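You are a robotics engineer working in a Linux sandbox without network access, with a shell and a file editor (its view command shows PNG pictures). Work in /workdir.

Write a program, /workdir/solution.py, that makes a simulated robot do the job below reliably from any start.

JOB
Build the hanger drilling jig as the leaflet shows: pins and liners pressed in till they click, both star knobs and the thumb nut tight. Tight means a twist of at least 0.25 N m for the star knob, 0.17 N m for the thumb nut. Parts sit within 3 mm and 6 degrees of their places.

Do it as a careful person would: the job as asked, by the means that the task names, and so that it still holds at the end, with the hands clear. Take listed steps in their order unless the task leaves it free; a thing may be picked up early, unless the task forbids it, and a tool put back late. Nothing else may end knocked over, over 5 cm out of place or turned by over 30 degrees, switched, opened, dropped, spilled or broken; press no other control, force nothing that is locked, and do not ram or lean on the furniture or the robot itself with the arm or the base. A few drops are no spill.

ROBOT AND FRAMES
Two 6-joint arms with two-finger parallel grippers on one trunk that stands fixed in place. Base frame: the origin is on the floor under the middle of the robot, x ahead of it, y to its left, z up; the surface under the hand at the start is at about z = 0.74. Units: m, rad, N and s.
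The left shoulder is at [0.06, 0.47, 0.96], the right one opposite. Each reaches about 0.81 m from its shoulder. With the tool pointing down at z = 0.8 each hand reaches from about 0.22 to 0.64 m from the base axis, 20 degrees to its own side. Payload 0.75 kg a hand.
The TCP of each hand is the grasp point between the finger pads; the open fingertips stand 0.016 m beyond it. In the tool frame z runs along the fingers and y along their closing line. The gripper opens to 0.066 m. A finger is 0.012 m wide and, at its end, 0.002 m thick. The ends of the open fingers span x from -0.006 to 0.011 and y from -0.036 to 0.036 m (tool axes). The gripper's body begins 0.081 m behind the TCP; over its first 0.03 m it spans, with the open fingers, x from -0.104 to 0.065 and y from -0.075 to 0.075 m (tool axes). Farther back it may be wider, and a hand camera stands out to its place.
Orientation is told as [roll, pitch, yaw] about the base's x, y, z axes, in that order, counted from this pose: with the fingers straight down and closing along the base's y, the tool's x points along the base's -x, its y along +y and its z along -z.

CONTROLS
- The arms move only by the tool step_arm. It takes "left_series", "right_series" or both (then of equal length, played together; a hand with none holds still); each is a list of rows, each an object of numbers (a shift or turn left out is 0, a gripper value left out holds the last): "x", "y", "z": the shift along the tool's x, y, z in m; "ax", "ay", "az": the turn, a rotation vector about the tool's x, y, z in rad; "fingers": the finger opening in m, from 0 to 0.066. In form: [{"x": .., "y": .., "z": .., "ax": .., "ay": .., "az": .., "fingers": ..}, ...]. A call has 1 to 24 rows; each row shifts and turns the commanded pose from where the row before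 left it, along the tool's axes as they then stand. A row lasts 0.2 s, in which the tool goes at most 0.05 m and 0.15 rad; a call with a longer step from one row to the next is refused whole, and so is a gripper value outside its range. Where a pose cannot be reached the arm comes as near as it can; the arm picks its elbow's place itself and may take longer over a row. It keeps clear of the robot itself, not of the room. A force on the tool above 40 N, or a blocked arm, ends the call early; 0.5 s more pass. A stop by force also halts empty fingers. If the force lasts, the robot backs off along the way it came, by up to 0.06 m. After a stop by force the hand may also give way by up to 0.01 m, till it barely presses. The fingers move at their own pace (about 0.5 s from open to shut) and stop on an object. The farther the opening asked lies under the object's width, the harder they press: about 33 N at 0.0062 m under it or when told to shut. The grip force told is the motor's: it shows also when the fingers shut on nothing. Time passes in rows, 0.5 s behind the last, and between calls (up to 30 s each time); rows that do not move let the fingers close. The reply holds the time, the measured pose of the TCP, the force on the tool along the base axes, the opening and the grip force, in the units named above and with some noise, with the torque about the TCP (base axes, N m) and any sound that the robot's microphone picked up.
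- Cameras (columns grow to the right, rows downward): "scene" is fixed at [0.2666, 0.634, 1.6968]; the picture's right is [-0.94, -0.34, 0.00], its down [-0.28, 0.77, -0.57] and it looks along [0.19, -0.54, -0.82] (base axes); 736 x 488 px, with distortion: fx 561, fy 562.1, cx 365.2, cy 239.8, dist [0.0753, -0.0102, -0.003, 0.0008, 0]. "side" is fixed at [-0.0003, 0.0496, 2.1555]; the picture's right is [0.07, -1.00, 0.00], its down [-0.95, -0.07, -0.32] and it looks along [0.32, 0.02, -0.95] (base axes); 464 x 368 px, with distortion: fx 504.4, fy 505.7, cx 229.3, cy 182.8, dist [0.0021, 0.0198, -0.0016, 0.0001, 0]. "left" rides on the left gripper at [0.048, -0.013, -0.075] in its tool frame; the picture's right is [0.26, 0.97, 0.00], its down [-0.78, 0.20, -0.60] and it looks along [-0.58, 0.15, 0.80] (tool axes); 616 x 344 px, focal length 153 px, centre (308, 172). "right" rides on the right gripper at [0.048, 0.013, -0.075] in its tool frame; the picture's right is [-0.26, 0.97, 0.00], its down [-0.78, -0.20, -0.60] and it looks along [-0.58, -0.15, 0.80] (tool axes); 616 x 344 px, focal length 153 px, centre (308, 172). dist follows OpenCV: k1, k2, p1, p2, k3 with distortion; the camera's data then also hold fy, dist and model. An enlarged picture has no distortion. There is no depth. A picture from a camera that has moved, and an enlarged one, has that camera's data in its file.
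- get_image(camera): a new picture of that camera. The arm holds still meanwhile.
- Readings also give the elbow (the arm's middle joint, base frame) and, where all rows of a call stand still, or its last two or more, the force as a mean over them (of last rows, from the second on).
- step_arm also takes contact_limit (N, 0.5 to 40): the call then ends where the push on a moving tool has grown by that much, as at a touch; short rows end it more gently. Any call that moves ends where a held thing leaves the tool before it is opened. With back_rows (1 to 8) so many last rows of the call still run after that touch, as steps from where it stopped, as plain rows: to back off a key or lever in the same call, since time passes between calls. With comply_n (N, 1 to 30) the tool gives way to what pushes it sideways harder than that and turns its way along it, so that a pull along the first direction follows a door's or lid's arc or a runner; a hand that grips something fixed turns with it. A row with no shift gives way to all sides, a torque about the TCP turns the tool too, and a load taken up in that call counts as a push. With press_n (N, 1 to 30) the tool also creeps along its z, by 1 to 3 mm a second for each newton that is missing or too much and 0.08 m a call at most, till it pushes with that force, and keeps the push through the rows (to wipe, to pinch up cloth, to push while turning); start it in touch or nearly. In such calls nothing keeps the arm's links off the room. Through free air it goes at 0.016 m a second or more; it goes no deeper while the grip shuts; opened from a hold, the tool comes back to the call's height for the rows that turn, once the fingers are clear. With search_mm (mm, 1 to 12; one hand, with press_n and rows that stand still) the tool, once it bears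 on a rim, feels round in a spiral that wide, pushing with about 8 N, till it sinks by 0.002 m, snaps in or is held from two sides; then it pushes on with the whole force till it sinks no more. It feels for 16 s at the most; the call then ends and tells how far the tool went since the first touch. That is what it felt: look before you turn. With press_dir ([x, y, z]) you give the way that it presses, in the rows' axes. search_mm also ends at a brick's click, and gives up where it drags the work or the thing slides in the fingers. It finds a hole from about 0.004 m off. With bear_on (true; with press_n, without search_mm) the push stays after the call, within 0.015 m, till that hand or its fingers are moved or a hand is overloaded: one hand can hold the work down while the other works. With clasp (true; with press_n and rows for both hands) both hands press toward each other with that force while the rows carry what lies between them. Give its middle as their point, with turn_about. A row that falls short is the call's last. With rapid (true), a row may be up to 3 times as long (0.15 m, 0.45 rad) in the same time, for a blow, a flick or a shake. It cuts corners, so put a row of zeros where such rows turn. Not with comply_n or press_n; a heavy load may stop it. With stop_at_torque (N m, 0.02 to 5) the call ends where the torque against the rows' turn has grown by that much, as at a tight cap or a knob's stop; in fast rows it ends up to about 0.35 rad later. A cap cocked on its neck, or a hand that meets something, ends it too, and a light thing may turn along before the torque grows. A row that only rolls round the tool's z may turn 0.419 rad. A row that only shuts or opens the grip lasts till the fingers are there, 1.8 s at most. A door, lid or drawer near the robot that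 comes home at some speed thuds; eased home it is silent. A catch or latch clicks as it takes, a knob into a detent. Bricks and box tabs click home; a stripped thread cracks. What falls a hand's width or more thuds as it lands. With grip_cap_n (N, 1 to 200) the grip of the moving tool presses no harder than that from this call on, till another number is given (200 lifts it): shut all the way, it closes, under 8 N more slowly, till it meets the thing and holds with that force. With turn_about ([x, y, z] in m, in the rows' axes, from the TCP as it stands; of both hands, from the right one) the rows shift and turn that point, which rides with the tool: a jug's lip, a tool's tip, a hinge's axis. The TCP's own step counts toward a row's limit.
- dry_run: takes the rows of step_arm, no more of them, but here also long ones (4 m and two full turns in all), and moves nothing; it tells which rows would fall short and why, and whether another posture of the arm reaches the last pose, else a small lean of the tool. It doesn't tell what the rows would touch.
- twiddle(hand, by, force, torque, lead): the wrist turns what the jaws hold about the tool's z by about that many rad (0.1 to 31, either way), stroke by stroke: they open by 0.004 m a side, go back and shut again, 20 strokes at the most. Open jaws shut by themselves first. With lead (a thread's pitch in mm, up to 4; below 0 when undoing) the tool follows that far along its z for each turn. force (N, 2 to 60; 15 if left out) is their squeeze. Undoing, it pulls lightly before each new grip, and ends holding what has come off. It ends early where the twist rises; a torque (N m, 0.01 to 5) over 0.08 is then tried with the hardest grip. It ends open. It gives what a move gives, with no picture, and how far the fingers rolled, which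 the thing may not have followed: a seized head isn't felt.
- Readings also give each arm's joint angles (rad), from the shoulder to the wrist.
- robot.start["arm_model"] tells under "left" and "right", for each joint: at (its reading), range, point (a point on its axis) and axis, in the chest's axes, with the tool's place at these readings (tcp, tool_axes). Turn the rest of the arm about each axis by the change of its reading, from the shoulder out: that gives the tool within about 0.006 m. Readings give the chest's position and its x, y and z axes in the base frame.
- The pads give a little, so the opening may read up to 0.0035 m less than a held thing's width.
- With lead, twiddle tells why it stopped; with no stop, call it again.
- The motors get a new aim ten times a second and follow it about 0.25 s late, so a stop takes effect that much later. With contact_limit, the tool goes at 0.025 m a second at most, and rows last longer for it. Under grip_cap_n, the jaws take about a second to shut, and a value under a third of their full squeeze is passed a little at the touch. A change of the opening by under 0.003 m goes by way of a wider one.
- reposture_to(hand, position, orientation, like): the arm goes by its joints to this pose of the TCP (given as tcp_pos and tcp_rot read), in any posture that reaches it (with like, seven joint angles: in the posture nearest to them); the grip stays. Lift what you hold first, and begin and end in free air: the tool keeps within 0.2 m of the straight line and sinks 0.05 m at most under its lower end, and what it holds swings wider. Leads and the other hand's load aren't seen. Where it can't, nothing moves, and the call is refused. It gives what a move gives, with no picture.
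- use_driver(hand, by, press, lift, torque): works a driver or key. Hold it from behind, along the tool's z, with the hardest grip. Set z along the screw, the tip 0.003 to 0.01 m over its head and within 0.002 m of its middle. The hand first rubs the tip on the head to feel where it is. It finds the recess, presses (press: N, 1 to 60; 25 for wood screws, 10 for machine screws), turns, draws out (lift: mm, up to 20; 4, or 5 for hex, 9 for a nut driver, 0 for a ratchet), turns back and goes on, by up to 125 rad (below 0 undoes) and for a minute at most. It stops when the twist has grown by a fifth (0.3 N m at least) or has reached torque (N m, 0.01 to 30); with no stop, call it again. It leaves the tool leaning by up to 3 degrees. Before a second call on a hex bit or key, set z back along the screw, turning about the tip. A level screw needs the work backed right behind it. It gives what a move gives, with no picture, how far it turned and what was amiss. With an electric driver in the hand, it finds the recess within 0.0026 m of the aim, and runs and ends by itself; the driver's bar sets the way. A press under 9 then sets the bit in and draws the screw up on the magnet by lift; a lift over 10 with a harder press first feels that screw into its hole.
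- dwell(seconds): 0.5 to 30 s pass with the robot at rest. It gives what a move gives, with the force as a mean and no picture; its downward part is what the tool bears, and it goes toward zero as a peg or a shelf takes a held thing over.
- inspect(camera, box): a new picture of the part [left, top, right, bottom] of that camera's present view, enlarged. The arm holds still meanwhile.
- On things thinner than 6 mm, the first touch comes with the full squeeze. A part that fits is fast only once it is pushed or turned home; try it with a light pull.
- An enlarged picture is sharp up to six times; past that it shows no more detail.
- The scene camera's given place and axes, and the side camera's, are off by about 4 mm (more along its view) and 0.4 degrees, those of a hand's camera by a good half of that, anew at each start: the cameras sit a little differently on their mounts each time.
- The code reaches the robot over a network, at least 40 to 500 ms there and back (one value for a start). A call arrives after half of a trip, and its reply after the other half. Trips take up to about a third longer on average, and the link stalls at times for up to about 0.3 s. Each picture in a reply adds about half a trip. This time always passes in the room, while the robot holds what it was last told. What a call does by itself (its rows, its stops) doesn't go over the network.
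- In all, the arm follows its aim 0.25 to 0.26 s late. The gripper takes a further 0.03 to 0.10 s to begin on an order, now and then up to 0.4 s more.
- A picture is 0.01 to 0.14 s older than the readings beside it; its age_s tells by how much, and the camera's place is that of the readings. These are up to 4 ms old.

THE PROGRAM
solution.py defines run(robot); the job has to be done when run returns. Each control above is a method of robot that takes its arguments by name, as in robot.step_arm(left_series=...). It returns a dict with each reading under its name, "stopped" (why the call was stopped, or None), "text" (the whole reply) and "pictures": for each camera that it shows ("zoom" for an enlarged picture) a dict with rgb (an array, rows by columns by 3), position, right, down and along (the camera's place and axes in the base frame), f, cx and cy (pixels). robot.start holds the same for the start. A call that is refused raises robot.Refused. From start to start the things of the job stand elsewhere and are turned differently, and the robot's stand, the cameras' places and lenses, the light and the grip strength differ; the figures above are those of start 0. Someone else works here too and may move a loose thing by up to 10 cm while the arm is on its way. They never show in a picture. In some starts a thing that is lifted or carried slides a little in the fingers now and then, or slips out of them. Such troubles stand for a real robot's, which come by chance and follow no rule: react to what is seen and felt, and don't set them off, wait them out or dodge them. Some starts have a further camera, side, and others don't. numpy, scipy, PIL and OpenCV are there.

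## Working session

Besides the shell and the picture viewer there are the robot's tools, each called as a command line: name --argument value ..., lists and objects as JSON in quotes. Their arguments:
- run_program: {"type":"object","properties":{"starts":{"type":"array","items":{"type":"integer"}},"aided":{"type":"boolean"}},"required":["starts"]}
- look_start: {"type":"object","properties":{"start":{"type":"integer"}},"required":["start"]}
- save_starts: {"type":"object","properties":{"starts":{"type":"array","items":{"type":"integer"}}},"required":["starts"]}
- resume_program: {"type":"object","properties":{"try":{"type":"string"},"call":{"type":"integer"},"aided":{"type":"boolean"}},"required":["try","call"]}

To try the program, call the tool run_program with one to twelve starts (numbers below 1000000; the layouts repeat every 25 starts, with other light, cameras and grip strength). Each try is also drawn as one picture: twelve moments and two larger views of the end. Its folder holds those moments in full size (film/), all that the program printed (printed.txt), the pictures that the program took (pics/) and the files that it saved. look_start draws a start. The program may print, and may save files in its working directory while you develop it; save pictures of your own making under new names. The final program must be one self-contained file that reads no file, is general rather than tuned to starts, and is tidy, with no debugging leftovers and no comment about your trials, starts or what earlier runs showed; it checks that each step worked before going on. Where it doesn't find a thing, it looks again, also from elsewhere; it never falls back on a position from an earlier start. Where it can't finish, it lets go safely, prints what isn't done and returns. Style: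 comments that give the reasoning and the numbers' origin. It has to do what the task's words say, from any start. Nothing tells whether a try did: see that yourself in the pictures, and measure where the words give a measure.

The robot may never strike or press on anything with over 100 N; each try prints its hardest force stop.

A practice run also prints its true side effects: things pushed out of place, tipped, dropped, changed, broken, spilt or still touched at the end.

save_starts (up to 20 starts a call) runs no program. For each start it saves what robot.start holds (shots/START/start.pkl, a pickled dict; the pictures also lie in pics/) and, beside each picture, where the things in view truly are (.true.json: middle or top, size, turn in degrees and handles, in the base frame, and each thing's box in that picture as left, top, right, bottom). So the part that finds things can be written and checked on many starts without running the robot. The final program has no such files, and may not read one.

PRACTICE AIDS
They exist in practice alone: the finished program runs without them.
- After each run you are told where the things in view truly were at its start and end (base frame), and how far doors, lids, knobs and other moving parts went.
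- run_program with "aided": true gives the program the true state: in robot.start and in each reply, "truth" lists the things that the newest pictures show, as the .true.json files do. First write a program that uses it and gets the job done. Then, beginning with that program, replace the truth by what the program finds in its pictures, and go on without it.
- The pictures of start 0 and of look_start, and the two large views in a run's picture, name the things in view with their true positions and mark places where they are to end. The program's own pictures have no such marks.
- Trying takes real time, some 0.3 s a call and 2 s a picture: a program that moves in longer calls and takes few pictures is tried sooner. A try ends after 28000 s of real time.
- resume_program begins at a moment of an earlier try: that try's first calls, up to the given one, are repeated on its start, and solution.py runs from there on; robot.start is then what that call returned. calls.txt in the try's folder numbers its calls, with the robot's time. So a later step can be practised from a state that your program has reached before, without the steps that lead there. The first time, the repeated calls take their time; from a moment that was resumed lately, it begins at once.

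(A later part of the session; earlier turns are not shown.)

```bash
cd /workdir; ls; wc -l src/*; ls dev; ls runs | tail -20
```

```text
dev
pics
runs
shots
solution.py
src
src_bak1
src_bak2
start0
    80 src/a_geom.py
   142 src/b_shapes.py
   139 src/c_parts.py
   174 src/d_vision.py
   308 src/e_arm.py
    92 src/f_room.py
   117 src/g_setup.py
   130 src/h_plan.py
   208 src/i_fit.py
   173 src/j_find.py
   560 src/k_job.py
  2123 total
base0.py
build.py
cal.pkl
common.py
data.py
dims.py
e1.py
e2.py
e3.py
e4.py
e5.py
e6.py
e7.py
fake.py
found0.pkl
found1.pkl
found10.pkl
found11.pkl
found12.pkl
found13.pkl
found14.pkl
found15.pkl
found16.pkl
found17.pkl
found18.pkl
found19.pkl
found2.pkl
found3.pkl
found4.pkl
found5.pkl
found6.pkl
found7.pkl
found8.pkl
found9.pkl
h.py
head.py
kin.py
models.py
o1.txt
o2.txt
off.py
state.py
sub.py
t_12.py
t_base2.py
t_cal.py
t_cal2.py
t_cal3.py
t_col.py
t_drop.py
t_find.py
t_g.py
t_goal.py
t_hard.py
t_held.py
t_held2.py
t_held3.py
t_id.py
t_knob.py
t_l1.py
t_land.py
t_leaf.py
t_loc.py
t_map.py
t_mem.py
t_peck.py
t_plan.py
t_pock.py
t_rack.py
t_ref.py
t_ref2.py
t_ref3.py
t_sc.py
t_scn.py
t_share.py
t_st.py
t_sv.py
t_sw.py
t_tr.py
t_washer.py
t_why.py
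util.py
vis.py
x1.py
x10.py
x11.py
x12.py
x13.py
x2.py
x3.py
x4.py
x5.py
x6.py
x7.py
x8.py
x9.py
035_start212
035_start214
036_start225
036_start227
036_start235
036_start239
036_start242
036_start243
037_start250
037_start254
037_start255
037_start258
037_start261
037_start262
038_start263
038_start264
038_start265
038_start266
038_start268
038_start269
```

```bash
cd /workdir; cat src/k_job.py
```

```text
# ---------------------------------------------------------------- keeping track of the things

def seated(kind, off):
    """Whether a part with this offset is down in its place. The shallow pockets are 2.6 mm deep."""
    return off[2] < (1.7 if kind in (RISER, KEEPER) else 3) * MM and norm(off[3:5]) < 4 * DEG


class Bench:
    """The arms, and what they know of the things on the table."""

    def __init__(self, robot):
        self.robot, self.arms = robot, [Arm(robot, name) for name in ('left', 'right')]
        self.out = None  # the arm that is over the table
        self.fixtures, self.parts, self.step = [], [], STEPS[0]
        self.overview, self.explained, self.clutter = None, Relief(), Relief()

    def set_up(self):
        for arm in self.arms:
            arm.swing(parked(arm))
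        base = Part(BASE, find_base(self.robot))
        self.fixtures.append(base)
        self.explained.add(base.skin)
        views = []
        for arm in self.arms:
            self.use(arm)
            near, far = calibrate(arm, base.T, self.relief()), survey(arm, self.relief())
            arm.tone = table_tone(far)
            views += [paint(view, arm.tone) for view in near + far]
            note('survey', arm=arm.name, errors=arm.errors, base=base.T, views=[pack(v) for v in far], cal=[pack(v) for v in near])  #DBG
        self.take_stock(views)
        self.find()

    def take_stock(self, views):
        self.overview = Volume(views)
        self.clutter = self.overview.clutter(self.explained)
        racks = candidates(views, self.overview, RACK, 'upright', False, self.standing(), self.around)
        score, rack = max(racks, key=lambda found: found[0], default=(0, None))
        if score > 0.5:
            self.admit(rack)
        self.search(views, self.overview, 0.65)

    def use(self, arm):
        """Only one arm is over the table at a time."""
        if self.out not in (None, arm):
            travel(self.out, parked(self.out), self.relief())
        self.out = arm

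    # -- what stands where

    def standing(self, *but):
        relief = Relief()
        for thing in self.fixtures + self.parts:
            if thing not in but and not thing.lost and all(arm.part is not thing for arm in self.arms):
                relief.add(thing.skin)
        return relief

    def relief(self, *but):
        return Relief(np.maximum(self.standing(*but).heights, self.clutter.heights))

    def around(self, point, *but):
        """The shapes that may block the sight of something at the point."""
        return [(p.kind.shape, p.T) for p in self.fixtures + self.parts
                if p not in but and not p.lost and norm(p.middle - point) < p.kind.radius + 0.12]

    def loose(self, kind=None):
        return [p for p in self.parts if not p.place and not p.lost and kind in (None, p.kind)]

    def holder(self, place):
        return next(p for p in self.fixtures + self.parts if p.kind is place.holder)

    def goal(self, place):
        holder = self.holder(place)
        if holder.kind is BASE or holder.place:
            return holder.T @ place.T
        return self.goal(next(other for other in PLACES if other.kind is holder.kind)) @ place.T

    def spots(self, relief):
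        """Roomy spots on the table, mostly where both arms reach well."""
        floor = self.overview.floor
        free = self.overview.ground & (relief.heights[relief.cells(floor)] < TABLE + MM)
        room = cv2.distanceTransform(np.uint8(free), cv2.DIST_L2, 3).ravel() * Volume.STEP
        points = floor.reshape(-1, 3)
        worth = (np.minimum(room, 0.05) + 0.03 - 0.15 * norm(points - [0.37, 0, TABLE], axis=1)) * (room > 0.025)
        return points[peaks(worth, points, 50 * MM, 16)]

    # -- finding the parts

    def missing(self, kind):
        return sum(place.kind is kind for place in PLACES) - sum(part.kind is kind for part in self.parts)

    def vacant(self, part):
        return not any(overlap(part, other) for other in self.fixtures + self.parts)

    def admit(self, thing):
        sunk = TABLE - apply(thing.T, thing.kind.shape.points)[:, 2].min()
        thing.T = shift(z=sunk * (sunk > -1.5 * MM)) @ thing.T
        (self.parts if thing.kind in KINDS else self.fixtures).append(thing)
        self.explained.add(thing.skin)
        self.clutter = self.overview.clutter(self.explained)
        note('admit', kind=thing.kind.name, T=thing.T)  #DBG
        # One that has gone astray on its way in may well have come to its place.
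        for place in self.step:
            if place.kind is thing.kind and all(part.place is not place for part in self.parts):
                off = min((gap(thing.T @ twin, self.goal(place)) for twin in thing.kind.twins), key=lambda off: norm(off[3:]))
                if norm(off[:2]) > 2.5 * MM or norm(off[3:5]) > 10 * DEG:
                    continue
                if thing.kind in (*PRESSED, *SCREWED):
                    thing.place = place if off[2] < place.depth + (1.5 if thing.kind in SCREWED else -3) * MM else None
                elif seated(thing.kind, off) and (abs(off[5]) < 4 * DEG or not thing.kind.ways):
                    thing.T, thing.place, thing.home = nudge(self.goal(place), off * [1, 1, 0, 0, 0, 1]), place, True

    def look_round(self, point, radius=None):
        """Pictures from the arm that is out if the point is not far over on the other side."""
        arm = max(self.arms, key=lambda arm: arm.side * point[1] + 0.1 * (arm is self.out))
        self.use(arm)
        return [paint(view, arm.tone) for view in look_round(arm, point, radius, self.relief())]

    def identify(self, suspect):
        """Looks closely at what was taken for a part; gives the missing part that fits there, if one does."""
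        middle, floor = suspect.middle, suspect.skin[:, 2].min()
        views, others = self.look_round(middle, suspect.kind.radius + 25 * MM), self.around(middle)
        if not views:
            return None
        free, level = spread(3, 3, 2, 4, 4, 8), spread(3, 3, 0.3, 0.5, 0.5, 8)
        foot, sigma = (shift(*middle[:2], TABLE), level) if floor < TABLE + 2 * MM else (shift(*middle[:2], floor), free)
        # A free fit scores a little better than it deserves.
        leans = [pose(middle - apply(T, suspect.kind.middle)) @ T for T in postures(suspect.kind, suspect.kind.leans)]
        rivals = [close_fit(views, suspect.kind, guesses, free, others) for guesses in ([suspect.T], leans)]
        rivals = [(score - 0.08, part) for score, part in rivals]
        rivals += [close_fit(views, kind, [foot @ T for T in postures(kind, [rest])], sigma, others)
                   for kind in KINDS if self.missing(kind) and kind.colour == suspect.kind.colour for rest in kind.rests]
        score, part = max((rival for rival in rivals if self.vacant(rival[1])), key=lambda rival: rival[0], default=(0, None))
        note('identify', kind=suspect.kind.name, T=suspect.T, views=[pack(v) for v in views], rivals=[(s, p.kind.name, p.T) for s, p in rivals])  #DBG
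        say('identify', suspect.kind.name[-6:], np.rint(middle * 1e3), *['%s %.1f:%.2f' % (p.kind.name[-6:], p.T[2, 2], s) for s, p in sorted(rivals[2:] + [r for r in rivals[:2] if r[0] >= score], key=lambda r: -r[0])[:2]])  #DBG
        return part if score > 0.5 else None

    def search(self, views, volume, sure=1):
        """Adds the missing parts that these views show. Only one that stands plainly on the table and
        scores over sure is taken without a close look; a liner and the thumb nut are too alike for that."""
        doubtful, checked = [], []

        def sift(found, least, sure):
            for score, part in sorted(found, key=lambda found: -found[0]):
                if (score > least and self.missing(part.kind) and self.vacant(part) and len(checked) < 25
                        and all(norm(part.middle - other) > 10 * MM for other in checked)):
                    if score < sure or part.kind in (LINER, NUT):
                        checked.append(part.middle)
                        part = self.identify(part)
                    if part:
                        self.admit(part)

        for kinds, rest, raised in STAGES:
            if not any(map(self.missing, kinds)):
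                continue
            for view in views if raised else []:
                view.explain([(thing.kind.shape, thing.T) for thing in self.fixtures + self.parts])
            standing = self.standing()
            found = [each for kind in kinds if self.missing(kind)
                     for each in candidates(views, volume, kind, rest, raised, standing, self.around)]
            # True parts score 0.55 and more; the other things on the table now and then as much.
            sift(found, 0.55, sure if rest == 'upright' and not raised else 1)
            doubtful += found
        sift(doubtful, 0.45, 1)

    def find(self):
        """Looks for the parts that are lost or missing: round where they were, then over the whole table."""
        ground = self.overview.ground
        if not any(map(self.missing, KINDS)):
            # All parts have been seen apart from the clutter, so there is none to be found in it.
            ground = ground & (self.clutter.headroom(self.overview.floor[:, :, None], 0) > -MM)
        lost = [part for part in self.parts if part.lost]
        self.parts = [part for part in self.parts if not part.lost]
        for part in lost:
            views = self.look_round(np.r_[part.middle[:2], TABLE + 20 * MM])
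            note('local', views=[pack(v) for v in views], kind=part.kind.name, T=part.T)  #DBG
            self.search(views, Volume(views, ground))
        for aside in ((0, 0, 0), (0.03, -0.08, -0.02)):
            if any(map(self.missing, KINDS)):
                views = []
                for arm in sorted(self.arms, key=lambda arm: arm is not self.out):
                    self.use(arm)
                    views += [paint(view, arm.tone) for view in survey(arm, self.relief(), aside)]
                views += self.look_round(self.fixtures[0].middle)
                note('resurvey', views=[pack(v) for v in views])  #DBG
                self.search(views, Volume(views, ground))
        if names := [kind.name for kind in KINDS if self.missing(kind)]:
            raise Stuck('not found: ' + ', '.join(names))


# ---------------------------------------------------------------- the job

MOST_TRIES = 25


class Job(Bench):
    def __init__(self, robot):
        super().__init__(robot)
        self.mishaps, self.dice = 0, np.random.default_rng(0)

    def sight_goal(self, view, place, part, T):
        """Where the place is by this picture, which shows the part at T."""
        holder = self.holder(place)
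        others = self.around(T[:3, 3], holder, part) + [(part.kind.shape, T)]
        fit = Fit([view], holder.kind.shape, holder.T, spread(0.7, 0.7, 0.7, 0.15, 0.15, 0.25), others, (8, 4))
        say('  holder', mmdeg(gap(fit.T @ place.T, holder.T @ place.T)), '%.2f' % fit.score, fit.count)  #DBG
        return (fit.T if fit.score > 0.5 else holder.T) @ place.T

    # -- carrying

    def close_in(self, arm, tool, opening):
        """Lines the open fingers up just over the part, and lowers them round it."""
        above = clear_over(tool, bulk(arm, opening), self.relief(), 10 * MM)
        arm.play([{'fingers': opening}] + arm.rows(arm.line(above, 12 * MM)))
        arm.settle(above, 2 * MM)
        if not arm.lower(shift(z=MM) @ tool):
            raise Mishap('the fingers came down on something')
        arm.settle(tool, 1.5 * MM)

    def pick(self, part, move):
        """Takes the part, unless a close look shows it too far from where the move was planned for."""
        arm, kind = move.arm, part.kind
        self.use(arm)
        opening = min(move.width + SLACK, FULL_OPENING)
        travel(arm, arm.joints(clear_over(move.tool, bulk(arm, opening), self.relief(), 35 * MM)), self.relief())
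        view = arm.look(part.middle, kind.radius + 15 * MM)
        fit = locate([view], kind.shape, [part.T], spread(5, 5, 0.4, 0.15, 0.15, 5), 12 * MM, 2 * MM, self.around(part.middle, part))
        say('pick', kind.name, arm.name, 'lean', round(np.arcsin(-move.tool[2, 0]) / DEG), 'q', arm.q, 'seen', mmdeg(gap(fit.T, part.T)), '%.2f' % fit.score)  #DBG
        note('pick', kind=kind.name, view=pack(view), T=fit.T, was=part.T)  #DBG
        if fit.score < 0.4:
            part.lost = True
            raise Mishap(f'the {kind.name} is not where it was')
        moved = np.abs(apply(fit.T, kind.core) - apply(part.T, kind.core)).max()
        tool, part.T = fit.T @ inv(part.T) @ move.tool, fit.T
        planned, now = hand_cost(arm, np.array([move.tool, shift(z=1.5 * MM) @ tool]), move.width - np.array([0, 2 * MM]),
                                 self.relief(part), HOVER)
        if moved > 1.5 * MM and now > planned + CARRY:
            return False
        self.close_in(arm, tool, opening)
        arm.grip(0)
        say('  gripped', round(arm.opening / MM, 1), arm.reply[arm.name + '_grip_force'], 'off', mmdeg(gap(arm.hand, tool)))  #DBG
        # The pads give up to 3.5 mm.
        if not -4.5 * MM < arm.opening - move.width < 3 * MM:
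            part.lost = True
            arm.grip(opening)
            raise Mishap(f'the fingers missed the {kind.name}')
        # The fingers centre the part between them; along them it stays where it was.
        x, _, z = (inv(arm.hand) @ tool)[:3, 3]
        arm.part, arm.held = part, shift(x, 0, z) @ inv(tool) @ part.T
        arm.glide(clear_over(arm.hand, bulk(arm), self.relief(), 30 * MM), 15 * MM)
        return True

    def look_at_held(self, arm):
        """Finds out how the part sits in the fingers by now.

        One picture tells little about distance, so a slide is believed only if it fits clearly better.
        """
        kind = arm.part.kind
        view = arm.look(apply(arm.hand @ arm.held, kind.middle), max(kind.radius, 40 * MM))
        hand = arm.hand_at(view.q)
        # Most parts lie exactly in the middle between the pads, unless they are held by their ends.
        if kind not in (KNOB, PLATE) and abs(arm.held[Y, Z]) < 0.05:
            centred = hand @ shift(y=-arm.held[Y, 3]) @ arm.held
            fit = Fit([view], kind.shape, centred, spread(1.5, 1.5, 1.5, 0.1, 0.1, 0.1))
            if fit.score > 0.65:
                arm.centre(hand[:3, Y] @ gap(fit.T, centred)[:3])
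                hand = arm.hand_at(view.q)
                say('  centring', np.round(np.array(arm.middles[-3:]) / MM, 1))  #DBG
        was, axes = hand @ arm.held, hand[:3, [0, 2, 1]]
        fit = Fit([view], kind.shape, was, spread(0.8, 0.7, 0.5, 0.7, 1, 1.2), axes=axes)
        swivels = [hand @ pose(PAD) @ turn(Y, a * DEG) @ pose(-PAD) @ arm.held for a in range(-24, 25, 6)]
        slid = locate([view], kind.shape, swivels, spread(3, 3, 0.7, 1.5, 2, 5), 10 * MM, 1.25 * MM, most=4, axes=axes)
        say('  held', mmdeg(gap(inv(hand) @ fit.T, arm.held)), '%.2f' % fit.score, fit.count, 'or', mmdeg(gap(inv(hand) @ slid.T, arm.held)), '%.2f' % slid.score, 'opening', round(arm.opening / MM, 1))  #DBG
        note('held', kind=kind.name, view=pack(view), T=fit.T, slid=slid.T, was=was)  #DBG
        arm.held = inv(hand) @ (slid if slid.score > 0.45 and slid.support > 1.25 * fit.support else fit).T
        return view

    def bring(self, arm, target, height, turning=0):
        """Carries the part over the target, turned the way that suits the arm best, and looks at it there."""
        kind, relief = arm.part.kind, self.relief()
        twins = kind.fine_twins
        # It does no harm if the fingertips land a little before the part does.
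        costs = lambda twins: hand_cost(arm, shift(z=3 * MM) @ target @ twins @ inv(arm.held), np.full(len(twins), arm.opening), relief, height, turning)
        cost = costs(twins)
        for _ in range(3):
            say('  place cost %.1f' % cost.min())  #DBG
            if not np.isfinite(cost.min()):
                break
            best = cost.argmin()
            travel(arm, arm.joints(arm.tool(target @ twins[best], height)), relief)
            view = self.look_at_held(arm)
            cost = costs(twins)
            if cost[best] < cost.min() + 3:
                return twins[best], view
        raise Mishap(f'the {kind.name} sits badly in the fingers')

    def let_go(self, arm, width=0):
        """Takes the push off, opens the fingers and rises clear."""
        opening = min(max(arm.opening, width) + 1.5 * MM + SLACK, FULL_OPENING)
        above = clear_over(arm.hand, bulk(arm, opening), self.relief(), 35 * MM)
        arm.play(arm.rows([arm.aim(arm.q, 0 * arm.q)] * 2) + [{'fingers': float(opening)}] + arm.rows(arm.line(above, 15 * MM)))

    def lay_down(self, arm, target):
        part, topples = arm.part, arm.part.kind.topples(target)
        target = target @ self.bring(arm, target, 10 * MM)[0]
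        arm.glide(arm.tool(target, -MM), 5 * MM)
        show(arm, target, 'laid')  #DBG
        part.T, arm.part = shift(*arm.off(target)[:2]) @ target, None
        self.let_go(arm)
        if topples:
            part.lost = True
            self.find()

    def get_rid(self, arm):
        """Lays the held part down wherever the hand can."""
        kind, relief = arm.part.kind, self.relief()
        stops = free_poses(kind, kind.rests, relief, self.spots(relief))
        stops = (stops[:, None] @ kind.twins).reshape(-1, 4, 4)
        # If it has slid far up the fingers, it has to be let go a little over the table.
        for height in np.array([1.5, 5, 10, 20]) * MM:
            cost = hand_cost(arm, shift(z=height) @ stops @ inv(arm.held), np.full(len(stops), arm.opening), relief, HOVER)
            if np.isfinite(cost).any():
                break
        else:
            raise Stuck(f'no room was found to lay the {kind.name} down')
        target = stops[(cost + 4 * (stops[:, 2, 2] < 0.9) + 2 * self.dice.random(len(cost))).argmin()]
        travel(arm, arm.joints(arm.tool(target, height + 15 * MM)), relief)
        arm.lower(arm.tool(target, height - 2.5 * MM))
        arm.part.T, arm.part.lost, arm.part = target, True, None
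        self.let_go(arm)

    # -- installing

    def install(self, arm, place):
        part, kind = arm.part, place.kind
        twin, view = self.bring(arm, self.goal(place), place.depth + 8 * MM, STROKE * (kind in SCREWED))
        misses = []
        for each in self.arms:
            each.clicked = False
        for attempt in range(3):
            goal = self.sight_goal(view, place, part, arm.hand_at(view.q) @ arm.held) @ twin
            tool = arm.tool(goal)
            if kind in SCREWED:
                room = turning_room(arm, kind, tool, goal[:3, 3], self.relief())
                say('  room', np.array(room) / DEG)  #DBG
                if start_thread(arm, goal, place.depth, room):
                    break
            elif enter(arm, goal, place.depth, misses) and drive_home(arm, goal, place.depth, 1 + attempt / 4):
                break
            arm.glide(shift(z=place.depth + 8 * MM - arm.off(goal)[2]) @ arm.hand, 8 * MM)
            view = self.look_at_held(arm)
        else:
            raise Mishap(f'the {kind.name} would not go in')
        part.T, part.place, arm.part = self.goal(place), place, None
        if kind in SCREWED:
            self.tighten(arm, part, tool, goal[:3, 3], place.depth, room)
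        else:
            self.let_go(arm)
            self.check(arm, part, kind not in PRESSED or arm.clicked)

    def tighten(self, arm, part, tool, point, rise, room):
        try:
            tight = run_down(arm, part.kind, tool, point, rise, room)
        finally:
            self.let_go(arm, part.kind.grips[0][1] * MM)
        self.check(arm, part, tight)

    def finish(self, part):
        """Presses or screws home a part that stands in its place."""
        kind, relief = part.kind, self.relief(part)
        if kind in PRESSED:
            cost, tool, arm = min(((*tamping(arm, part, relief), arm) for arm in self.arms), key=lambda t: t[0] + 2 * (t[2] is not self.out))
        else:
            costs, tools = grasp_costs(self.arms, kind, self.goal(part.place), relief, HOVER, STROKE)
            best = np.unravel_index((costs + self.dice.random(costs.shape)).argmin(), costs.shape)
            cost, tool, arm = costs[best], tools[best], self.arms[best[0]]
        if not np.isfinite(cost):
            raise Stuck(f'no way was found to get at the {kind.name}')
        self.use(arm)
        travel(arm, arm.joints(shift(z=HOVER) @ tool), self.relief())
        off = self.look_at_placed(arm, part)
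        tool, rise = shift(*off[:2]) @ tool, np.clip(off[2], 0, part.place.depth)
        if kind in PRESSED:
            tamp(arm, kind, tool)
            part.tamped += 1
            # One that bears the whole push again and again without a click is home already, if it looks so.
            self.check(arm, part, any(each.clicked for each in self.arms) or part.tamped > 2)
        else:
            point = shift(*off[:2]) @ self.goal(part.place)
            tool = about(tool, point[:3, 3], wrap(off[5], STROKE / 2) * (kind is KNOB))
            self.close_in(arm, shift(z=rise) @ tool, kind.grips[0][1] * MM + 13 * MM)
            self.tighten(arm, part, tool, point[:3, 3], rise, turning_room(arm, kind, tool, point[:3, 3], relief))

    def look_at_placed(self, arm, part):
        """Looks where the part has come to rest; gives its offset from its place."""
        kind, place = part.kind, part.place
        view = arm.look(part.middle, max(kind.radius + 10 * MM, 50 * MM))
        T = self.sight_goal(view, place, part, part.T)
        starts = [shift(z=height * MM) @ T @ turn(Z, a * DEG) for height in (0, 2.6, 5.5, 9)
                  for a in (range(0, 72, 12) if kind is KNOB else [0])]
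        fit = locate([view], kind.shape, starts, spread(0.5, 0.5, 2, 1, 1, 5 if kind is KNOB else 1), 0, MM,
                     self.around(part.middle, part), most=6)
        say('  CHECK', mmdeg(gap(fit.T, T)), '%.2f' % fit.score, fit.count)  #DBG
        note('check', kind=kind.name, view=pack(view), T=fit.T, was=T)  #DBG
        truly(arm, kind, T)  #DBG
        if fit.score < 0.3:
            part.place, part.lost = None, True
            raise Mishap(f'the {kind.name} is not seen in its place')
        part.T = fit.T
        return gap(fit.T, T)

    def check(self, arm, part, fast):
        """The part is home if it is fast, as far as that was felt or heard, and is seen to be down."""
        kind, off = part.kind, self.look_at_placed(arm, part)
        part.home = fast and seated(kind, off)
        if part.home:
            # The plate has some play on its studs, and the later parts go by the plate.
            part.T = nudge(self.goal(part.place), off * [1, 1, 0, 0, 0, 1] * (kind is PLATE))
        elif kind not in (*PRESSED, *SCREWED):
            part.place = None
            raise Mishap(f'the {kind.name} is not down in its place')

    # -- the order of work

    def strain(self, part, place, relief):
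        """The least cost of taking the part, plus that of putting it in its place, by any grasps."""
        cost = grasp_costs(self.arms, part.kind, part.T, relief)[0].min()
        return cost + (placing_costs(self.arms, part.kind, self.goal(place), place.depth, relief).min() if place else 0)

    def in_the_way(self, part, place):
        """A loose part that lies on this one, or on the base once that is to be covered, or that hems the hand in."""
        under = Relief()
        under.add(part.skin)
        if place and place.kind in LARGE:
            under.add(self.holder(place).skin)
        ends = [part.middle, self.goal(place)[:3, 3]] if place else [part.middle]
        others = sorted((p for p in self.loose() if p is not part), key=lambda p: min(norm(p.middle - end) for end in ends))
        for other in others:
            if under.heights[under.cells(other.middle)] > TABLE and other.skin[:, 2].min() > TABLE + 2 * MM + (part.skin[:, 2].min() - TABLE):
                return other
        strain = self.strain(part, place, self.relief(part))
        if strain > CARRY and self.strain(part, place, self.relief(part, *others[:5])) < strain - CARRY:
            return min(others[:5], key=lambda other: self.strain(part, place, self.relief(part, other)))

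    def next_move(self, part, place, depth=2):
        """On the way to bringing the part to the place, or aside: the part to move next, the move, and
        the place if that move brings it there."""
        if depth and (other := self.in_the_way(part, place)):
            if found := self.next_move(other, place if other.kind is part.kind else None, depth - 1):
                return found
        handicap = np.array([[2 * (arm is not self.out)] for arm in self.arms])
        # After a mishap the costs are shaken, so that the same grasp is not tried again and again.
        handicap = handicap + 2 * self.mishaps * self.dice.random((2, len(grasps(part.kind)[0])))
        relief = self.relief(part)
        move = plan(self.arms, part, place and (self.goal(place), place.depth), relief, self.spots(relief), handicap)
        return move and (part, move, place if move.last else None)

    def carry(self, part, move, place):
        say('MOVE', part.kind.name, move.arm.name, 'cost %.1f' % move.cost, '' if place else np.rint(move.target[:3, 3] * 1e3))  #DBG
        try:
            if not self.pick(part, move):
                return
            if place:
                self.install(move.arm, place)
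            else:
                self.lay_down(move.arm, move.target)
        except Mishap:
            part.lost = not part.place and move.arm.part is not part
            raise

    def make_way(self):
        """Lays a part aside that the jig would wall in before its turn has come; tells whether there was one."""
        built = self.relief(*self.parts)
        for step in STEPS:
            for part in self.loose(step[0].kind):
                later = self.strain(part, None, built)
                if later > 8 and later > self.strain(part, None, self.relief(*self.parts)) + 3 and (found := self.next_move(part, None)):
                    self.carry(*found)
                    return True
            for place in step:
                built.add(apply(self.goal(place), place.kind.skin))
        return False

    def work(self):
        """Does the next thing that the step needs; tells whether there was any."""
        places = self.open(self.step)
        for part in self.parts:
            if part.place and not part.home:
                self.finish(part)
                return True
        if not places:
            return False
        parts = sorted(self.loose(places[0].kind), key=lambda p: p.middle[1])
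        # Of two, the left one goes to the left place.
        for k in (-1, 0)[:len(places)]:
            if found := self.next_move(parts[k], places[k]):
                self.carry(*found)
                return True
        raise Stuck(f'no way was found to bring the {places[0].kind.name} to its place')

    def rise(self, arm):
        if not arm.part:
            arm.grip(min(arm.opening + 4 * MM, FULL_OPENING))
        arm.glide(clear_over(arm.hand, bulk(arm), self.relief(), 15 * MM * (arm.hand[2, 3] < 0.88)))

    def recover(self):
        """Leaves the hand empty and clear of things, and finds what has gone astray."""
        self.rise(self.out)
        if self.out.part:
            self.get_rid(self.out)
        self.find()

    def persist(self, task):
        """Calls the task till it has nothing left to do."""
        self.mishaps, troubled = 0, False
        for _ in range(MOST_TRIES):
            try:
                if troubled:
                    self.recover()
                troubled = False
                if not task():
                    return
            except Mishap as mishap:
                print(f'Trying again: {mishap}.')
                say('MISHAP', mishap)  #DBG
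                troubled, self.mishaps = True, self.mishaps + 1
        raise Stuck('too many tries')

    def build(self):
        self.persist(self.make_way)
        for self.step in STEPS:
            self.persist(self.work)

    def open(self, places):
        return [place for place in places if not any(p.place is place and p.home for p in self.parts)]

    def wind_up(self):
        """Takes the hand that is out clear of the work, without anything in it."""
        arm = self.out
        for _ in range(3 if arm else 0):
            try:
                self.rise(arm)
                if arm.part:
                    self.get_rid(arm)
                return travel(arm, parked(arm), self.relief())
            except (Mishap, Stuck) as trouble:
                print(f'While clearing away: {trouble}.')


def run(robot):
    job = Job(robot)
    try:
        job.set_up()
        job.build()
    except (Mishap, Stuck) as trouble:
        print(f'Giving up: {trouble}.')
    job.wind_up()
    undone = [place.kind.name for place in job.open(PLACES)]
    print('Not done: ' + ', '.join(undone) + '.' if undone else 'The jig is built.')
```

```bash
cd /workdir; cat src/a_geom.py src/b_shapes.py src/c_parts.py
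```

```text
"""Builds the hanger drilling jig.

The arms read their own pose some millimetres and degrees wrong, so each first calibrates itself
against the jig's base with its hand camera. Every thing is a small solid model whose outline is
fitted to the edges in a picture. That finds the parts, tells how a part sits in the fingers and
checks that it has come to its place. Poses are 4 x 4 matrices, in metres; sizes are given in mm.
"""
import functools
import itertools
import re
import pickle, time  #DBG

import cv2
import numpy as np
from numpy.linalg import inv, norm
from scipy.ndimage import binary_erosion, gaussian_filter
from scipy.optimize import least_squares
from scipy.spatial import ConvexHull
from scipy.spatial.transform import Rotation

MM = 1e-3
DEG = np.pi / 180
TABLE = 0.74
X, Y, Z = 0, 1, 2


# ---------------------------------------------------------------- poses

def pose(place=(0, 0, 0), axes=np.eye(3)):
    T = np.eye(4)
    T[:3, :3], T[:3, 3] = axes, place
    return T


def shift(x=0, y=0, z=0):
    return pose((x, y, z))


def turn(axis, angle):
    """The turn about a coordinate axis; an array of angles gives an array of poses."""
    T = np.zeros(np.shape(angle) + (4, 4)) + np.eye(4)
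    i, j = (axis + 1) % 3, (axis + 2) % 3
    T[..., i, i] = T[..., j, j] = np.cos(angle)
    T[..., j, i] = np.sin(angle)
    T[..., i, j] = -np.sin(angle)
    return T


def apply(T, points):
    return points @ np.swapaxes(T[..., :3, :3], -1, -2) + (T[:3, 3] if T.ndim == 2 else T[..., None, :3, 3])


def nudge(T, step):
    """T shifted by step[:3] and turned about its own origin by step[3:], along the outer axes."""
    return pose(T[:3, 3] + step[:3], cv2.Rodrigues(np.asarray(step[3:], float))[0] @ T[:3, :3])


def gap(A, B):
    """The step that nudges B to A."""
    return np.r_[A[:3, 3] - B[:3, 3], Rotation.from_matrix(A[:3, :3] @ B[:3, :3].T).as_rotvec()]


def spread(*mm_and_degrees):
    return np.array(mm_and_degrees) * [MM, MM, MM, DEG, DEG, DEG]


def wrap(angle, period=2 * np.pi):
    return (angle + period / 2) % period - period / 2


def grid(*axes):
    return np.stack(np.meshgrid(*axes, indexing='ij'), -1)


DOWN = turn(Y, np.pi)


def leaning(yaw, lean):
    """The tool's axes with level jaws and the fingers leaning from straight down towards yaw."""
    return turn(Z, yaw) @ turn(Y, -lean) @ DOWN


# ---------------------------------------------------------------- solid models

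class Box:
    def __init__(self, length, width, bottom, top, x=0, y=0):
        self.middle = np.array([x, y, (bottom + top) / 2]) * MM
        self.half = np.array([length, width, top - bottom]) * MM / 2

    def depth(self, points):
        """About how deep the points lie inside; negative outside."""
        d = self.half - np.abs(points - self.middle)
        return np.minimum(np.minimum(d[..., 0], d[..., 1]), d[..., 2])

    def creases(self):
        """For each edge: points on it, its direction and two directions across it."""
        for k in range(3):
            along, a, b = np.roll(np.eye(3), -k, 0)
            n = int(self.half[k] / MM + 1.3)
            line = np.outer((np.arange(n) + 0.5) / n * 2 - 1, along)
            for i, j in itertools.product((-1, 1), repeat=2):
                yield np.broadcast_arrays(self.middle + (line + i * a + j * b) * self.half, along, a, b)

    def limbs(self, eye):
        return []


class Rod:
    """An upright cylinder with chamfers below and above; lobes make it a star of five."""

    def __init__(self, diameter, bottom, top, chamfers=(0, 0), x=0, y=0, lobes=0):
        r, (low, high) = diameter / 2, chamfers
        profile = [(r - low, bottom)] * (low > 0) + [(r, bottom + low), (r, top - high)]
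        self.r, self.z = np.array(profile + [(r - high, top)] * (high > 0)).T * MM
        self.foot, self.lobes = np.array([x, y, 0]) * MM, lobes * MM

    def depth(self, points):
        x, y, z = np.moveaxis(points - self.foot, -1, 0)
        r = np.interp(z, self.z, self.r)
        if self.lobes:
            r = r + self.lobes * np.cos(5 * np.arctan2(y, x))
        return np.minimum(r - np.hypot(x, y), np.minimum(z - self.z[0], self.z[-1] - z))

    def creases(self):
        n = 12 * int(self.r.max() / MM / 3 + 1.6)
        a = np.arange(n)[:, None] * 2 * np.pi / n
        out, round_ = np.c_[np.cos(a), np.sin(a), 0 * a], np.c_[-np.sin(a), np.cos(a), 0 * a]
        for r, z in zip(self.r, self.z):
            r = r + self.lobes * np.cos(5 * a)
            along = round_ * r - out * 5 * self.lobes * np.sin(5 * a)
            yield np.broadcast_arrays(self.foot + out * r + [0, 0, z], along, out, np.eye(3)[Z])

    def limbs(self, eye):
        """Points on the two upright lines where the wall turns away from the eye."""
        x, y, _ = eye - self.foot
        r = self.r.max()
        if self.lobes or np.hypot(x, y) <= r:
            return []
        low, high = self.z[self.r == r]
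        n = int((high - low) / MM / 1.5 + 0.8)
        heights = np.outer(low + (high - low) * (np.arange(n) + 0.5) / n, [0, 0, 1])
        angles = np.arctan2(y, x) + np.arccos(r / np.hypot(x, y)) * np.array([-1, 1])
        return [self.foot + heights + [r * np.cos(a), r * np.sin(a), 0] for a in angles]


class Shape:
    """Bodies, less cuts, plus posts that stand in the cuts."""

    def __init__(self, bodies, cuts=(), posts=()):
        self.bodies, self.cuts, self.posts = bodies, cuts, posts
        creases = [c for b in (*bodies, *cuts, *posts) for c in b.creases()]
        points, along, a, b = map(np.vstack, zip(*creases))
        # A crease is real where the solid fills neither none, half nor all of a ring round it.
        ring = (np.arange(8) + 0.5) * np.pi / 4
        inside = sum(self.depth(points + 0.3 * MM * (np.cos(t) * a + np.sin(t) * b)) > 0 for t in ring)
        self.points, self.along = points[inside % 4 > 0], along[inside % 4 > 0]
        self.low, self.high = self.points.min(0), self.points.max(0)

    def depth(self, points):
        d = np.max([b.depth(points) for b in self.bodies], 0)
        for b in self.cuts:
            d = np.minimum(d, -b.depth(points))
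        for b in self.posts:
            d = np.maximum(d, b.depth(points))
        return d

    def edges(self, eye):
        points = np.vstack([self.points] + [p for b in (*self.bodies, *self.posts) for p in b.limbs(eye)])
        return points, np.vstack([self.along, np.tile([0, 0, 1], (len(points) - len(self.points), 1))])

    def hides(self, points, eye):
        """Which points lie behind the shape; each ray is sampled within the bounding box."""
        rays = eye - points + 1e-9
        a, b = (self.low - points) / rays, (self.high - points) / rays
        near, far = np.minimum(a, b).max(1).clip(0), np.maximum(a, b).min(1).clip(None, 1)
        hidden = far > near
        if hidden.any():
            t = near[hidden, None] + (far - near)[hidden, None] * np.linspace(0.1, 1, 24) ** 2
            samples = points[hidden, None] + t[..., None] * rays[hidden, None]
            hidden[hidden] = (self.depth(samples) > 0.12 * MM).any(1)
        return hidden


class Group:
    """Shapes with their poses, taken as one rigid thing."""

    def __init__(self, members):
        self.members = members

    def edges(self, eye):
        found = [(s.edges(apply(inv(T), eye)), T) for s, T in self.members]
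        return (np.vstack([apply(T, points) for (points, _), T in found]),
                np.vstack([along @ T[:3, :3].T for (_, along), T in found]))

    def hides(self, points, eye):
        hidden = np.zeros(len(points), bool)
        for shape, T in self.members:
            back = inv(T)
            hidden[~hidden] = shape.hides(apply(back, points[~hidden]), apply(back, eye))
        return hidden


class Convex:
    def __init__(self, corners):
        self.planes = ConvexHull(corners).equations

    def hides(self, points, eye):
        a = points @ self.planes[:, :3].T + self.planes[:, 3]
        b = self.planes[:, :3] @ eye + self.planes[:, 3]
        t = a / (a - b + 1e-12)
        return np.where(b < a, t, 0).max(1).clip(0) < np.where(b > a, t, 1).min(1).clip(None, 1)


def finger_shapes(opening):
    """The fingers in the tool's frame, a little too large, as what blocks the hand camera's view."""
    sections = [(-2.5, 12.5, -1.5, 4.5, 17), (-22, 23, 3, 28, -38), (-29, 31, 4, 30, -52), (-29, 31, 4, 30, -70)]
    shapes = []
    for side in (-1, 1):
        rings = [np.array([(x, side * (opening / 2 / MM + y), z) for x in (x0, x1) for y in (y0, y1)]) * MM
                 for x0, x1, y0, y1, z in sections]
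        shapes += [(Convex(np.vstack(piece)), np.eye(4)) for piece in (rings[:2], rings[1:])]
    return Group(shapes)


# ---------------------------------------------------------------- the kit, as measured in close-up pictures

def skin(shape, step=1.5 * MM):
    """Points all over a shape's surface."""
    points = grid(*(np.linspace(a + 1e-4, b - 1e-4, int((b - a) / step) + 2) for a, b in zip(shape.low, shape.high)))
    inside = np.array([shape.depth(layer) > 0 for layer in points])
    return points[inside & ~binary_erosion(inside)]


def core(shape, count=120):
    """Some points well inside a shape."""
    points = np.random.default_rng(0).uniform(shape.low, shape.high, (50 * count, 3))
    return points[shape.depth(points) > 2 * MM][:count]


class Kind:
    """A sort of part, upright, with its origin under its middle.

    ways: in how many turns about its axis it looks the same (0: it is round).
    grips: where the pads may take it, best first: (height, width, poses of the closing line from y).
        The last ones only serve to shift or turn over one that lies awkwardly.
    rests: how else it can lie on a table, as turns (axis, degrees).
    tips: such turns from which it falls upright when it is let go.
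    reversible: it looks the same upside down.
    weight: in N, for the sag of the arm; the heavy ones are reckoned as aluminium.
    """

    def __init__(self, name, colour, shape, ways=0, grips=(), rests=(), reversible=False, weight=0.4, tips=()):
        self.name, self.colour, self.shape, self.ways, self.grips = name, colour, shape, ways, grips
        self.skin, self.core, self.weight = skin(shape), core(shape), weight
        self.middle = np.array([0, 0, shape.high[2] / 2])
        self.radius = norm(shape.points - self.middle, axis=1).max()
        self.rests = [self.tipped(*rest) for rest in [(X, 0), *rests]]
        self.tips = [self.tipped(*tip) for tip in tips]
        tilts = range(15, max([60] + [angle for _, angle in rests]), 15)
        self.leans = [self.tipped(axis, angle) for axis in (Y, X)[:1 + (ways == 2)] for angle in tilts]
        spins = turn(Z, np.arange(ways or 72) * 2 * np.pi / (ways or 72))
        self.fine_twins = np.vstack([spins] + reversible * [spins @ shift(*2 * self.middle) @ turn(X, np.pi)])
        self.twins = self.fine_twins[::1 if ways else 3]

    def tipped(self, axis, degrees):
        """The pose, turned so, with the middle over the origin and the lowest point level with it."""
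        T = turn(axis, degrees * DEG) @ shift(*-self.middle)
        return shift(z=-apply(T, self.shape.points)[:, 2].min()) @ T

    def topples(self, T):
        return np.isclose(T[..., 2, 2, None], [tip[2, 2] for tip in self.tips]).any(-1)


BOTH = (-1, 1)
BASE = Kind('base', 'grey', Shape(
    [Box(170, 230, 0.5, 17.6)] + [Rod(8, 17, 18.5, x=i * 73, y=j * 103) for i in BOTH for j in BOTH],
    [Box(131.5, 41.3, 6, 17.6), Box(34, 74, 6, 17.6)] + [Box(61.6, 27.6, 15, 17.6, y=j * 85) for j in BOTH]
    + [Rod(10, 3, 17.6, x=70, y=j * 45) for j in BOTH],
    [Rod(9.8, 10, 92.5, (0, 1), y=j * 85) for j in BOTH]))
RACK = Kind('rack', 'wood', Shape(
    [Box(165, 105, 0.4, 23.3)], [Rod(d, 3, 23.3, x=x, y=j * 31) for x, d in ((-60, 21), (0, 14.5), (60, 10)) for j in BOTH]), 1)

ACROSS = [np.eye(4)]
ENDWISE = [turn(X, k * np.pi / 2) for k in BOTH]
ASIDE = [shift(2.5 * MM)]  # a little off the axis, where the fingertips would else touch something
PIN = Kind('stop pin', 'grey', Shape([Rod(10, 0, 11.5, (1, 0)), Rod(16, 11.5, 40, (0.6, 1.5))]),
           0, [(29, 16, ACROSS), (22, 16, ACROSS), (29, 16, ASIDE), (35, 16, ACROSS), (20, 40, [ASIDE[0] @ ENDWISE[0]])],
           [(Y, 90), (Y, 180)])
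STRIP = Kind('backing strip', 'wood', Shape([Box(130, 39.8, 0.4, 11.6)]),
             2, [(7, 40, ACROSS), (8.5, 40, ACROSS), (6, 12, ENDWISE)], [(X, 90)], True, tips=[(X, 66)])
RISER = Kind('riser', 'blue', Shape([Box(60, 26, 0, 47.8)], [Rod(11.6, 0, 47.8)]),
             2, [(35, 26, ACROSS), (24, 26, ACROSS), (24, 48, ENDWISE), (43, 26, ACROSS), (43, 26, [shift(k * 16 * MM) for k in BOTH])],
             [(X, 90), (Y, 90)], True, 1.9)
# The plate hangs level from its own stud, which the jaws can take from any side.
PLATE = Kind('guide plate', 'red', Shape(
    [Box(50, 200, 0.3, 11.6), Box(140, 50, 0.3, 11.6)],
    [Box(41.3, 21.2, 9, 11.6)] + [Rod(11, 0.3, 11.6, y=j * 85) for j in BOTH] + [Rod(20, 0.3, 11.6, x=j * 45) for j in BOTH],
    [Rod(5.4, 9, 35.8, (0, 0.6))]), 2, [(22, 6, turn(Z, np.arange(0, 180, 15) * DEG))], weight=4.3)
WASHER = Kind('washer', 'grey', Shape([Rod(25, 0, 8, (0.7, 0.7))], [Rod(10.8, 0, 8)]),
              0, [(6.5, 25, ACROSS), (8.3, 25, ACROSS), (4, 25, ACROSS)], [(Y, 90)], True)
# A star knob is held between a lobe and the hollow opposite.
KNOB = Kind('star knob', 'grey', Shape([Rod(21.8, 0, 15.7), Rod(38.3, 15.7, 28, (0, 3.3), lobes=1.85)]),
            5, [(20.5, 38.5, [shift(1.8 * MM) @ turn(Z, k * np.pi / 2) for k in BOTH]), (6, 22, ACROSS), (14, 28, ENDWISE[:1])],
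            [(Y, -90), (Y, -69), (Y, 180)])
LINER = Kind('liner', 'yellow', Shape([Rod(19.9, 0, 12.2, (0.8, 0)), Rod(26, 12.2, 19.7, (0, 0.7))], [Rod(14.3, 0, 19.7)]),
             0, [(18.5, 26, ACROSS), (20.3, 26, ACROSS), (16, 26, ACROSS), (20.3, 26, ASIDE), (3, 20, ACROSS),
                 (10, 20, ENDWISE[:1]), (10, 29, [shift(y=1.5 * MM) @ turn(X, 40 * DEG)])],
             [(Y, 90), (Y, 76), (Y, 180)])
BUSHING = Kind('bushing', 'grey', Shape(
    [Rod(14.1, 0, 19.3, (0.8, 0)), Rod(32, 19.3, 23, (0, 0.7)), Rod(23.8, 23, 37, (0, 0.7))], [Rod(9, 0, 37)]),
    0, [(31.5, 24, ACROSS), (21, 32, ACROSS), (35, 24, ACROSS), (31.5, 24, ASIDE), (6, 14, ACROSS),
        (18.5, 41, [shift(y=2.5 * MM) @ turn(X, 63 * DEG)])], [(Y, 106), (Y, 65), (Y, 180)])
KEEPER = Kind('keeper bar', 'yellow', Shape([Box(39.7, 20, 0, 16.1), Box(64, 20, 16.1, 20.9)], [Rod(7.1, 0, 20.9)]),
              2, [(13, 20, ACROSS), (10.5, 21, ENDWISE), (5, 40, [shift(y=k * 3 * MM) @ turn(Z, np.pi / 2) for k in BOTH])],
              [(X, 90), (Y, 180)], tips=[(X, 28)])
NUT = Kind('thumb nut', 'yellow', Shape([Rod(18.5, 0, 8), Rod(25, 8, 17.8, (0, 0.7))], [Rod(6.4, 0, 17.8)]),
           0, [(13, 25, ACROSS), (15, 25, ACROSS), (8.5, 25, ACROSS), (9, 18, ENDWISE[:1]),
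               (9, 28, [shift(y=1.5 * MM) @ turn(X, 39 * DEG)])],
           [(Y, 90), (Y, 68), (Y, 180)])
KINDS = [PIN, STRIP, RISER, PLATE, WASHER, KNOB, LINER, BUSHING, KEEPER, NUT]


class Place:
    """Where a part belongs on its holder. It goes the last depth (mm) down a hole or a stud."""

    def __init__(self, kind, holder, x, y, z, depth):
        self.kind, self.holder, self.T, self.depth = kind, holder, shift(x * MM, y * MM, z * MM), depth * MM


# The leaflet's steps in their order. The base's studs end 93.5 mm over the table, the risers at
# 64 mm and the plate at 76 mm; the plate's own stud ends 35.8 mm over its underside.
STEPS = [[Place(PIN, BASE, 70, j * 45, 6.2, 11.5) for j in BOTH],
         [Place(STRIP, BASE, 0, 0, 6, 11.5)],
         [Place(RISER, BASE, 0, j * 85, 15, 78.5) for j in BOTH],
         [Place(PLATE, BASE, 0, 0, 64, 29.5)],
         [Place(WASHER, BASE, 0, j * 85, 76, 17.5) for j in BOTH],
         [Place(KNOB, BASE, 0, j * 85, 84, 9.5) for j in BOTH],
         [Place(LINER, PLATE, j * 45, 0, -0.4, 12.2) for j in BOTH],
         [Place(BUSHING, PLATE, j * 45, 0, 0.8, 19.3) for j in BOTH],
         [Place(KEEPER, PLATE, 0, 0, 9, 26.8)],
         [Place(NUT, PLATE, 0, 0, 29.9, 5.9)]]
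PLACES = sum(STEPS, [])
PRESSED = (PIN, LINER)
# The threads are M10 and M6: the pitch, the twist (N m) that the job calls tight, and how far
# under its width the part is gripped while it runs down (about 5 N a millimetre).
SCREWED = {KNOB: (1.5 * MM, 0.25, 2.5 * MM), NUT: (1 * MM, 0.17, 5 * MM)}


class Part:
    """place: where it has been put in. home: it is also down, clicked or tight."""

    def __init__(self, kind, T):
        self.kind, self.T, self.place, self.home, self.lost, self.tamped = kind, T, None, False, False, 0

    @property
    def middle(self):
        return apply(self.T, self.kind.middle)

    @property
    def skin(self):
        return apply(self.T, self.kind.skin)
```

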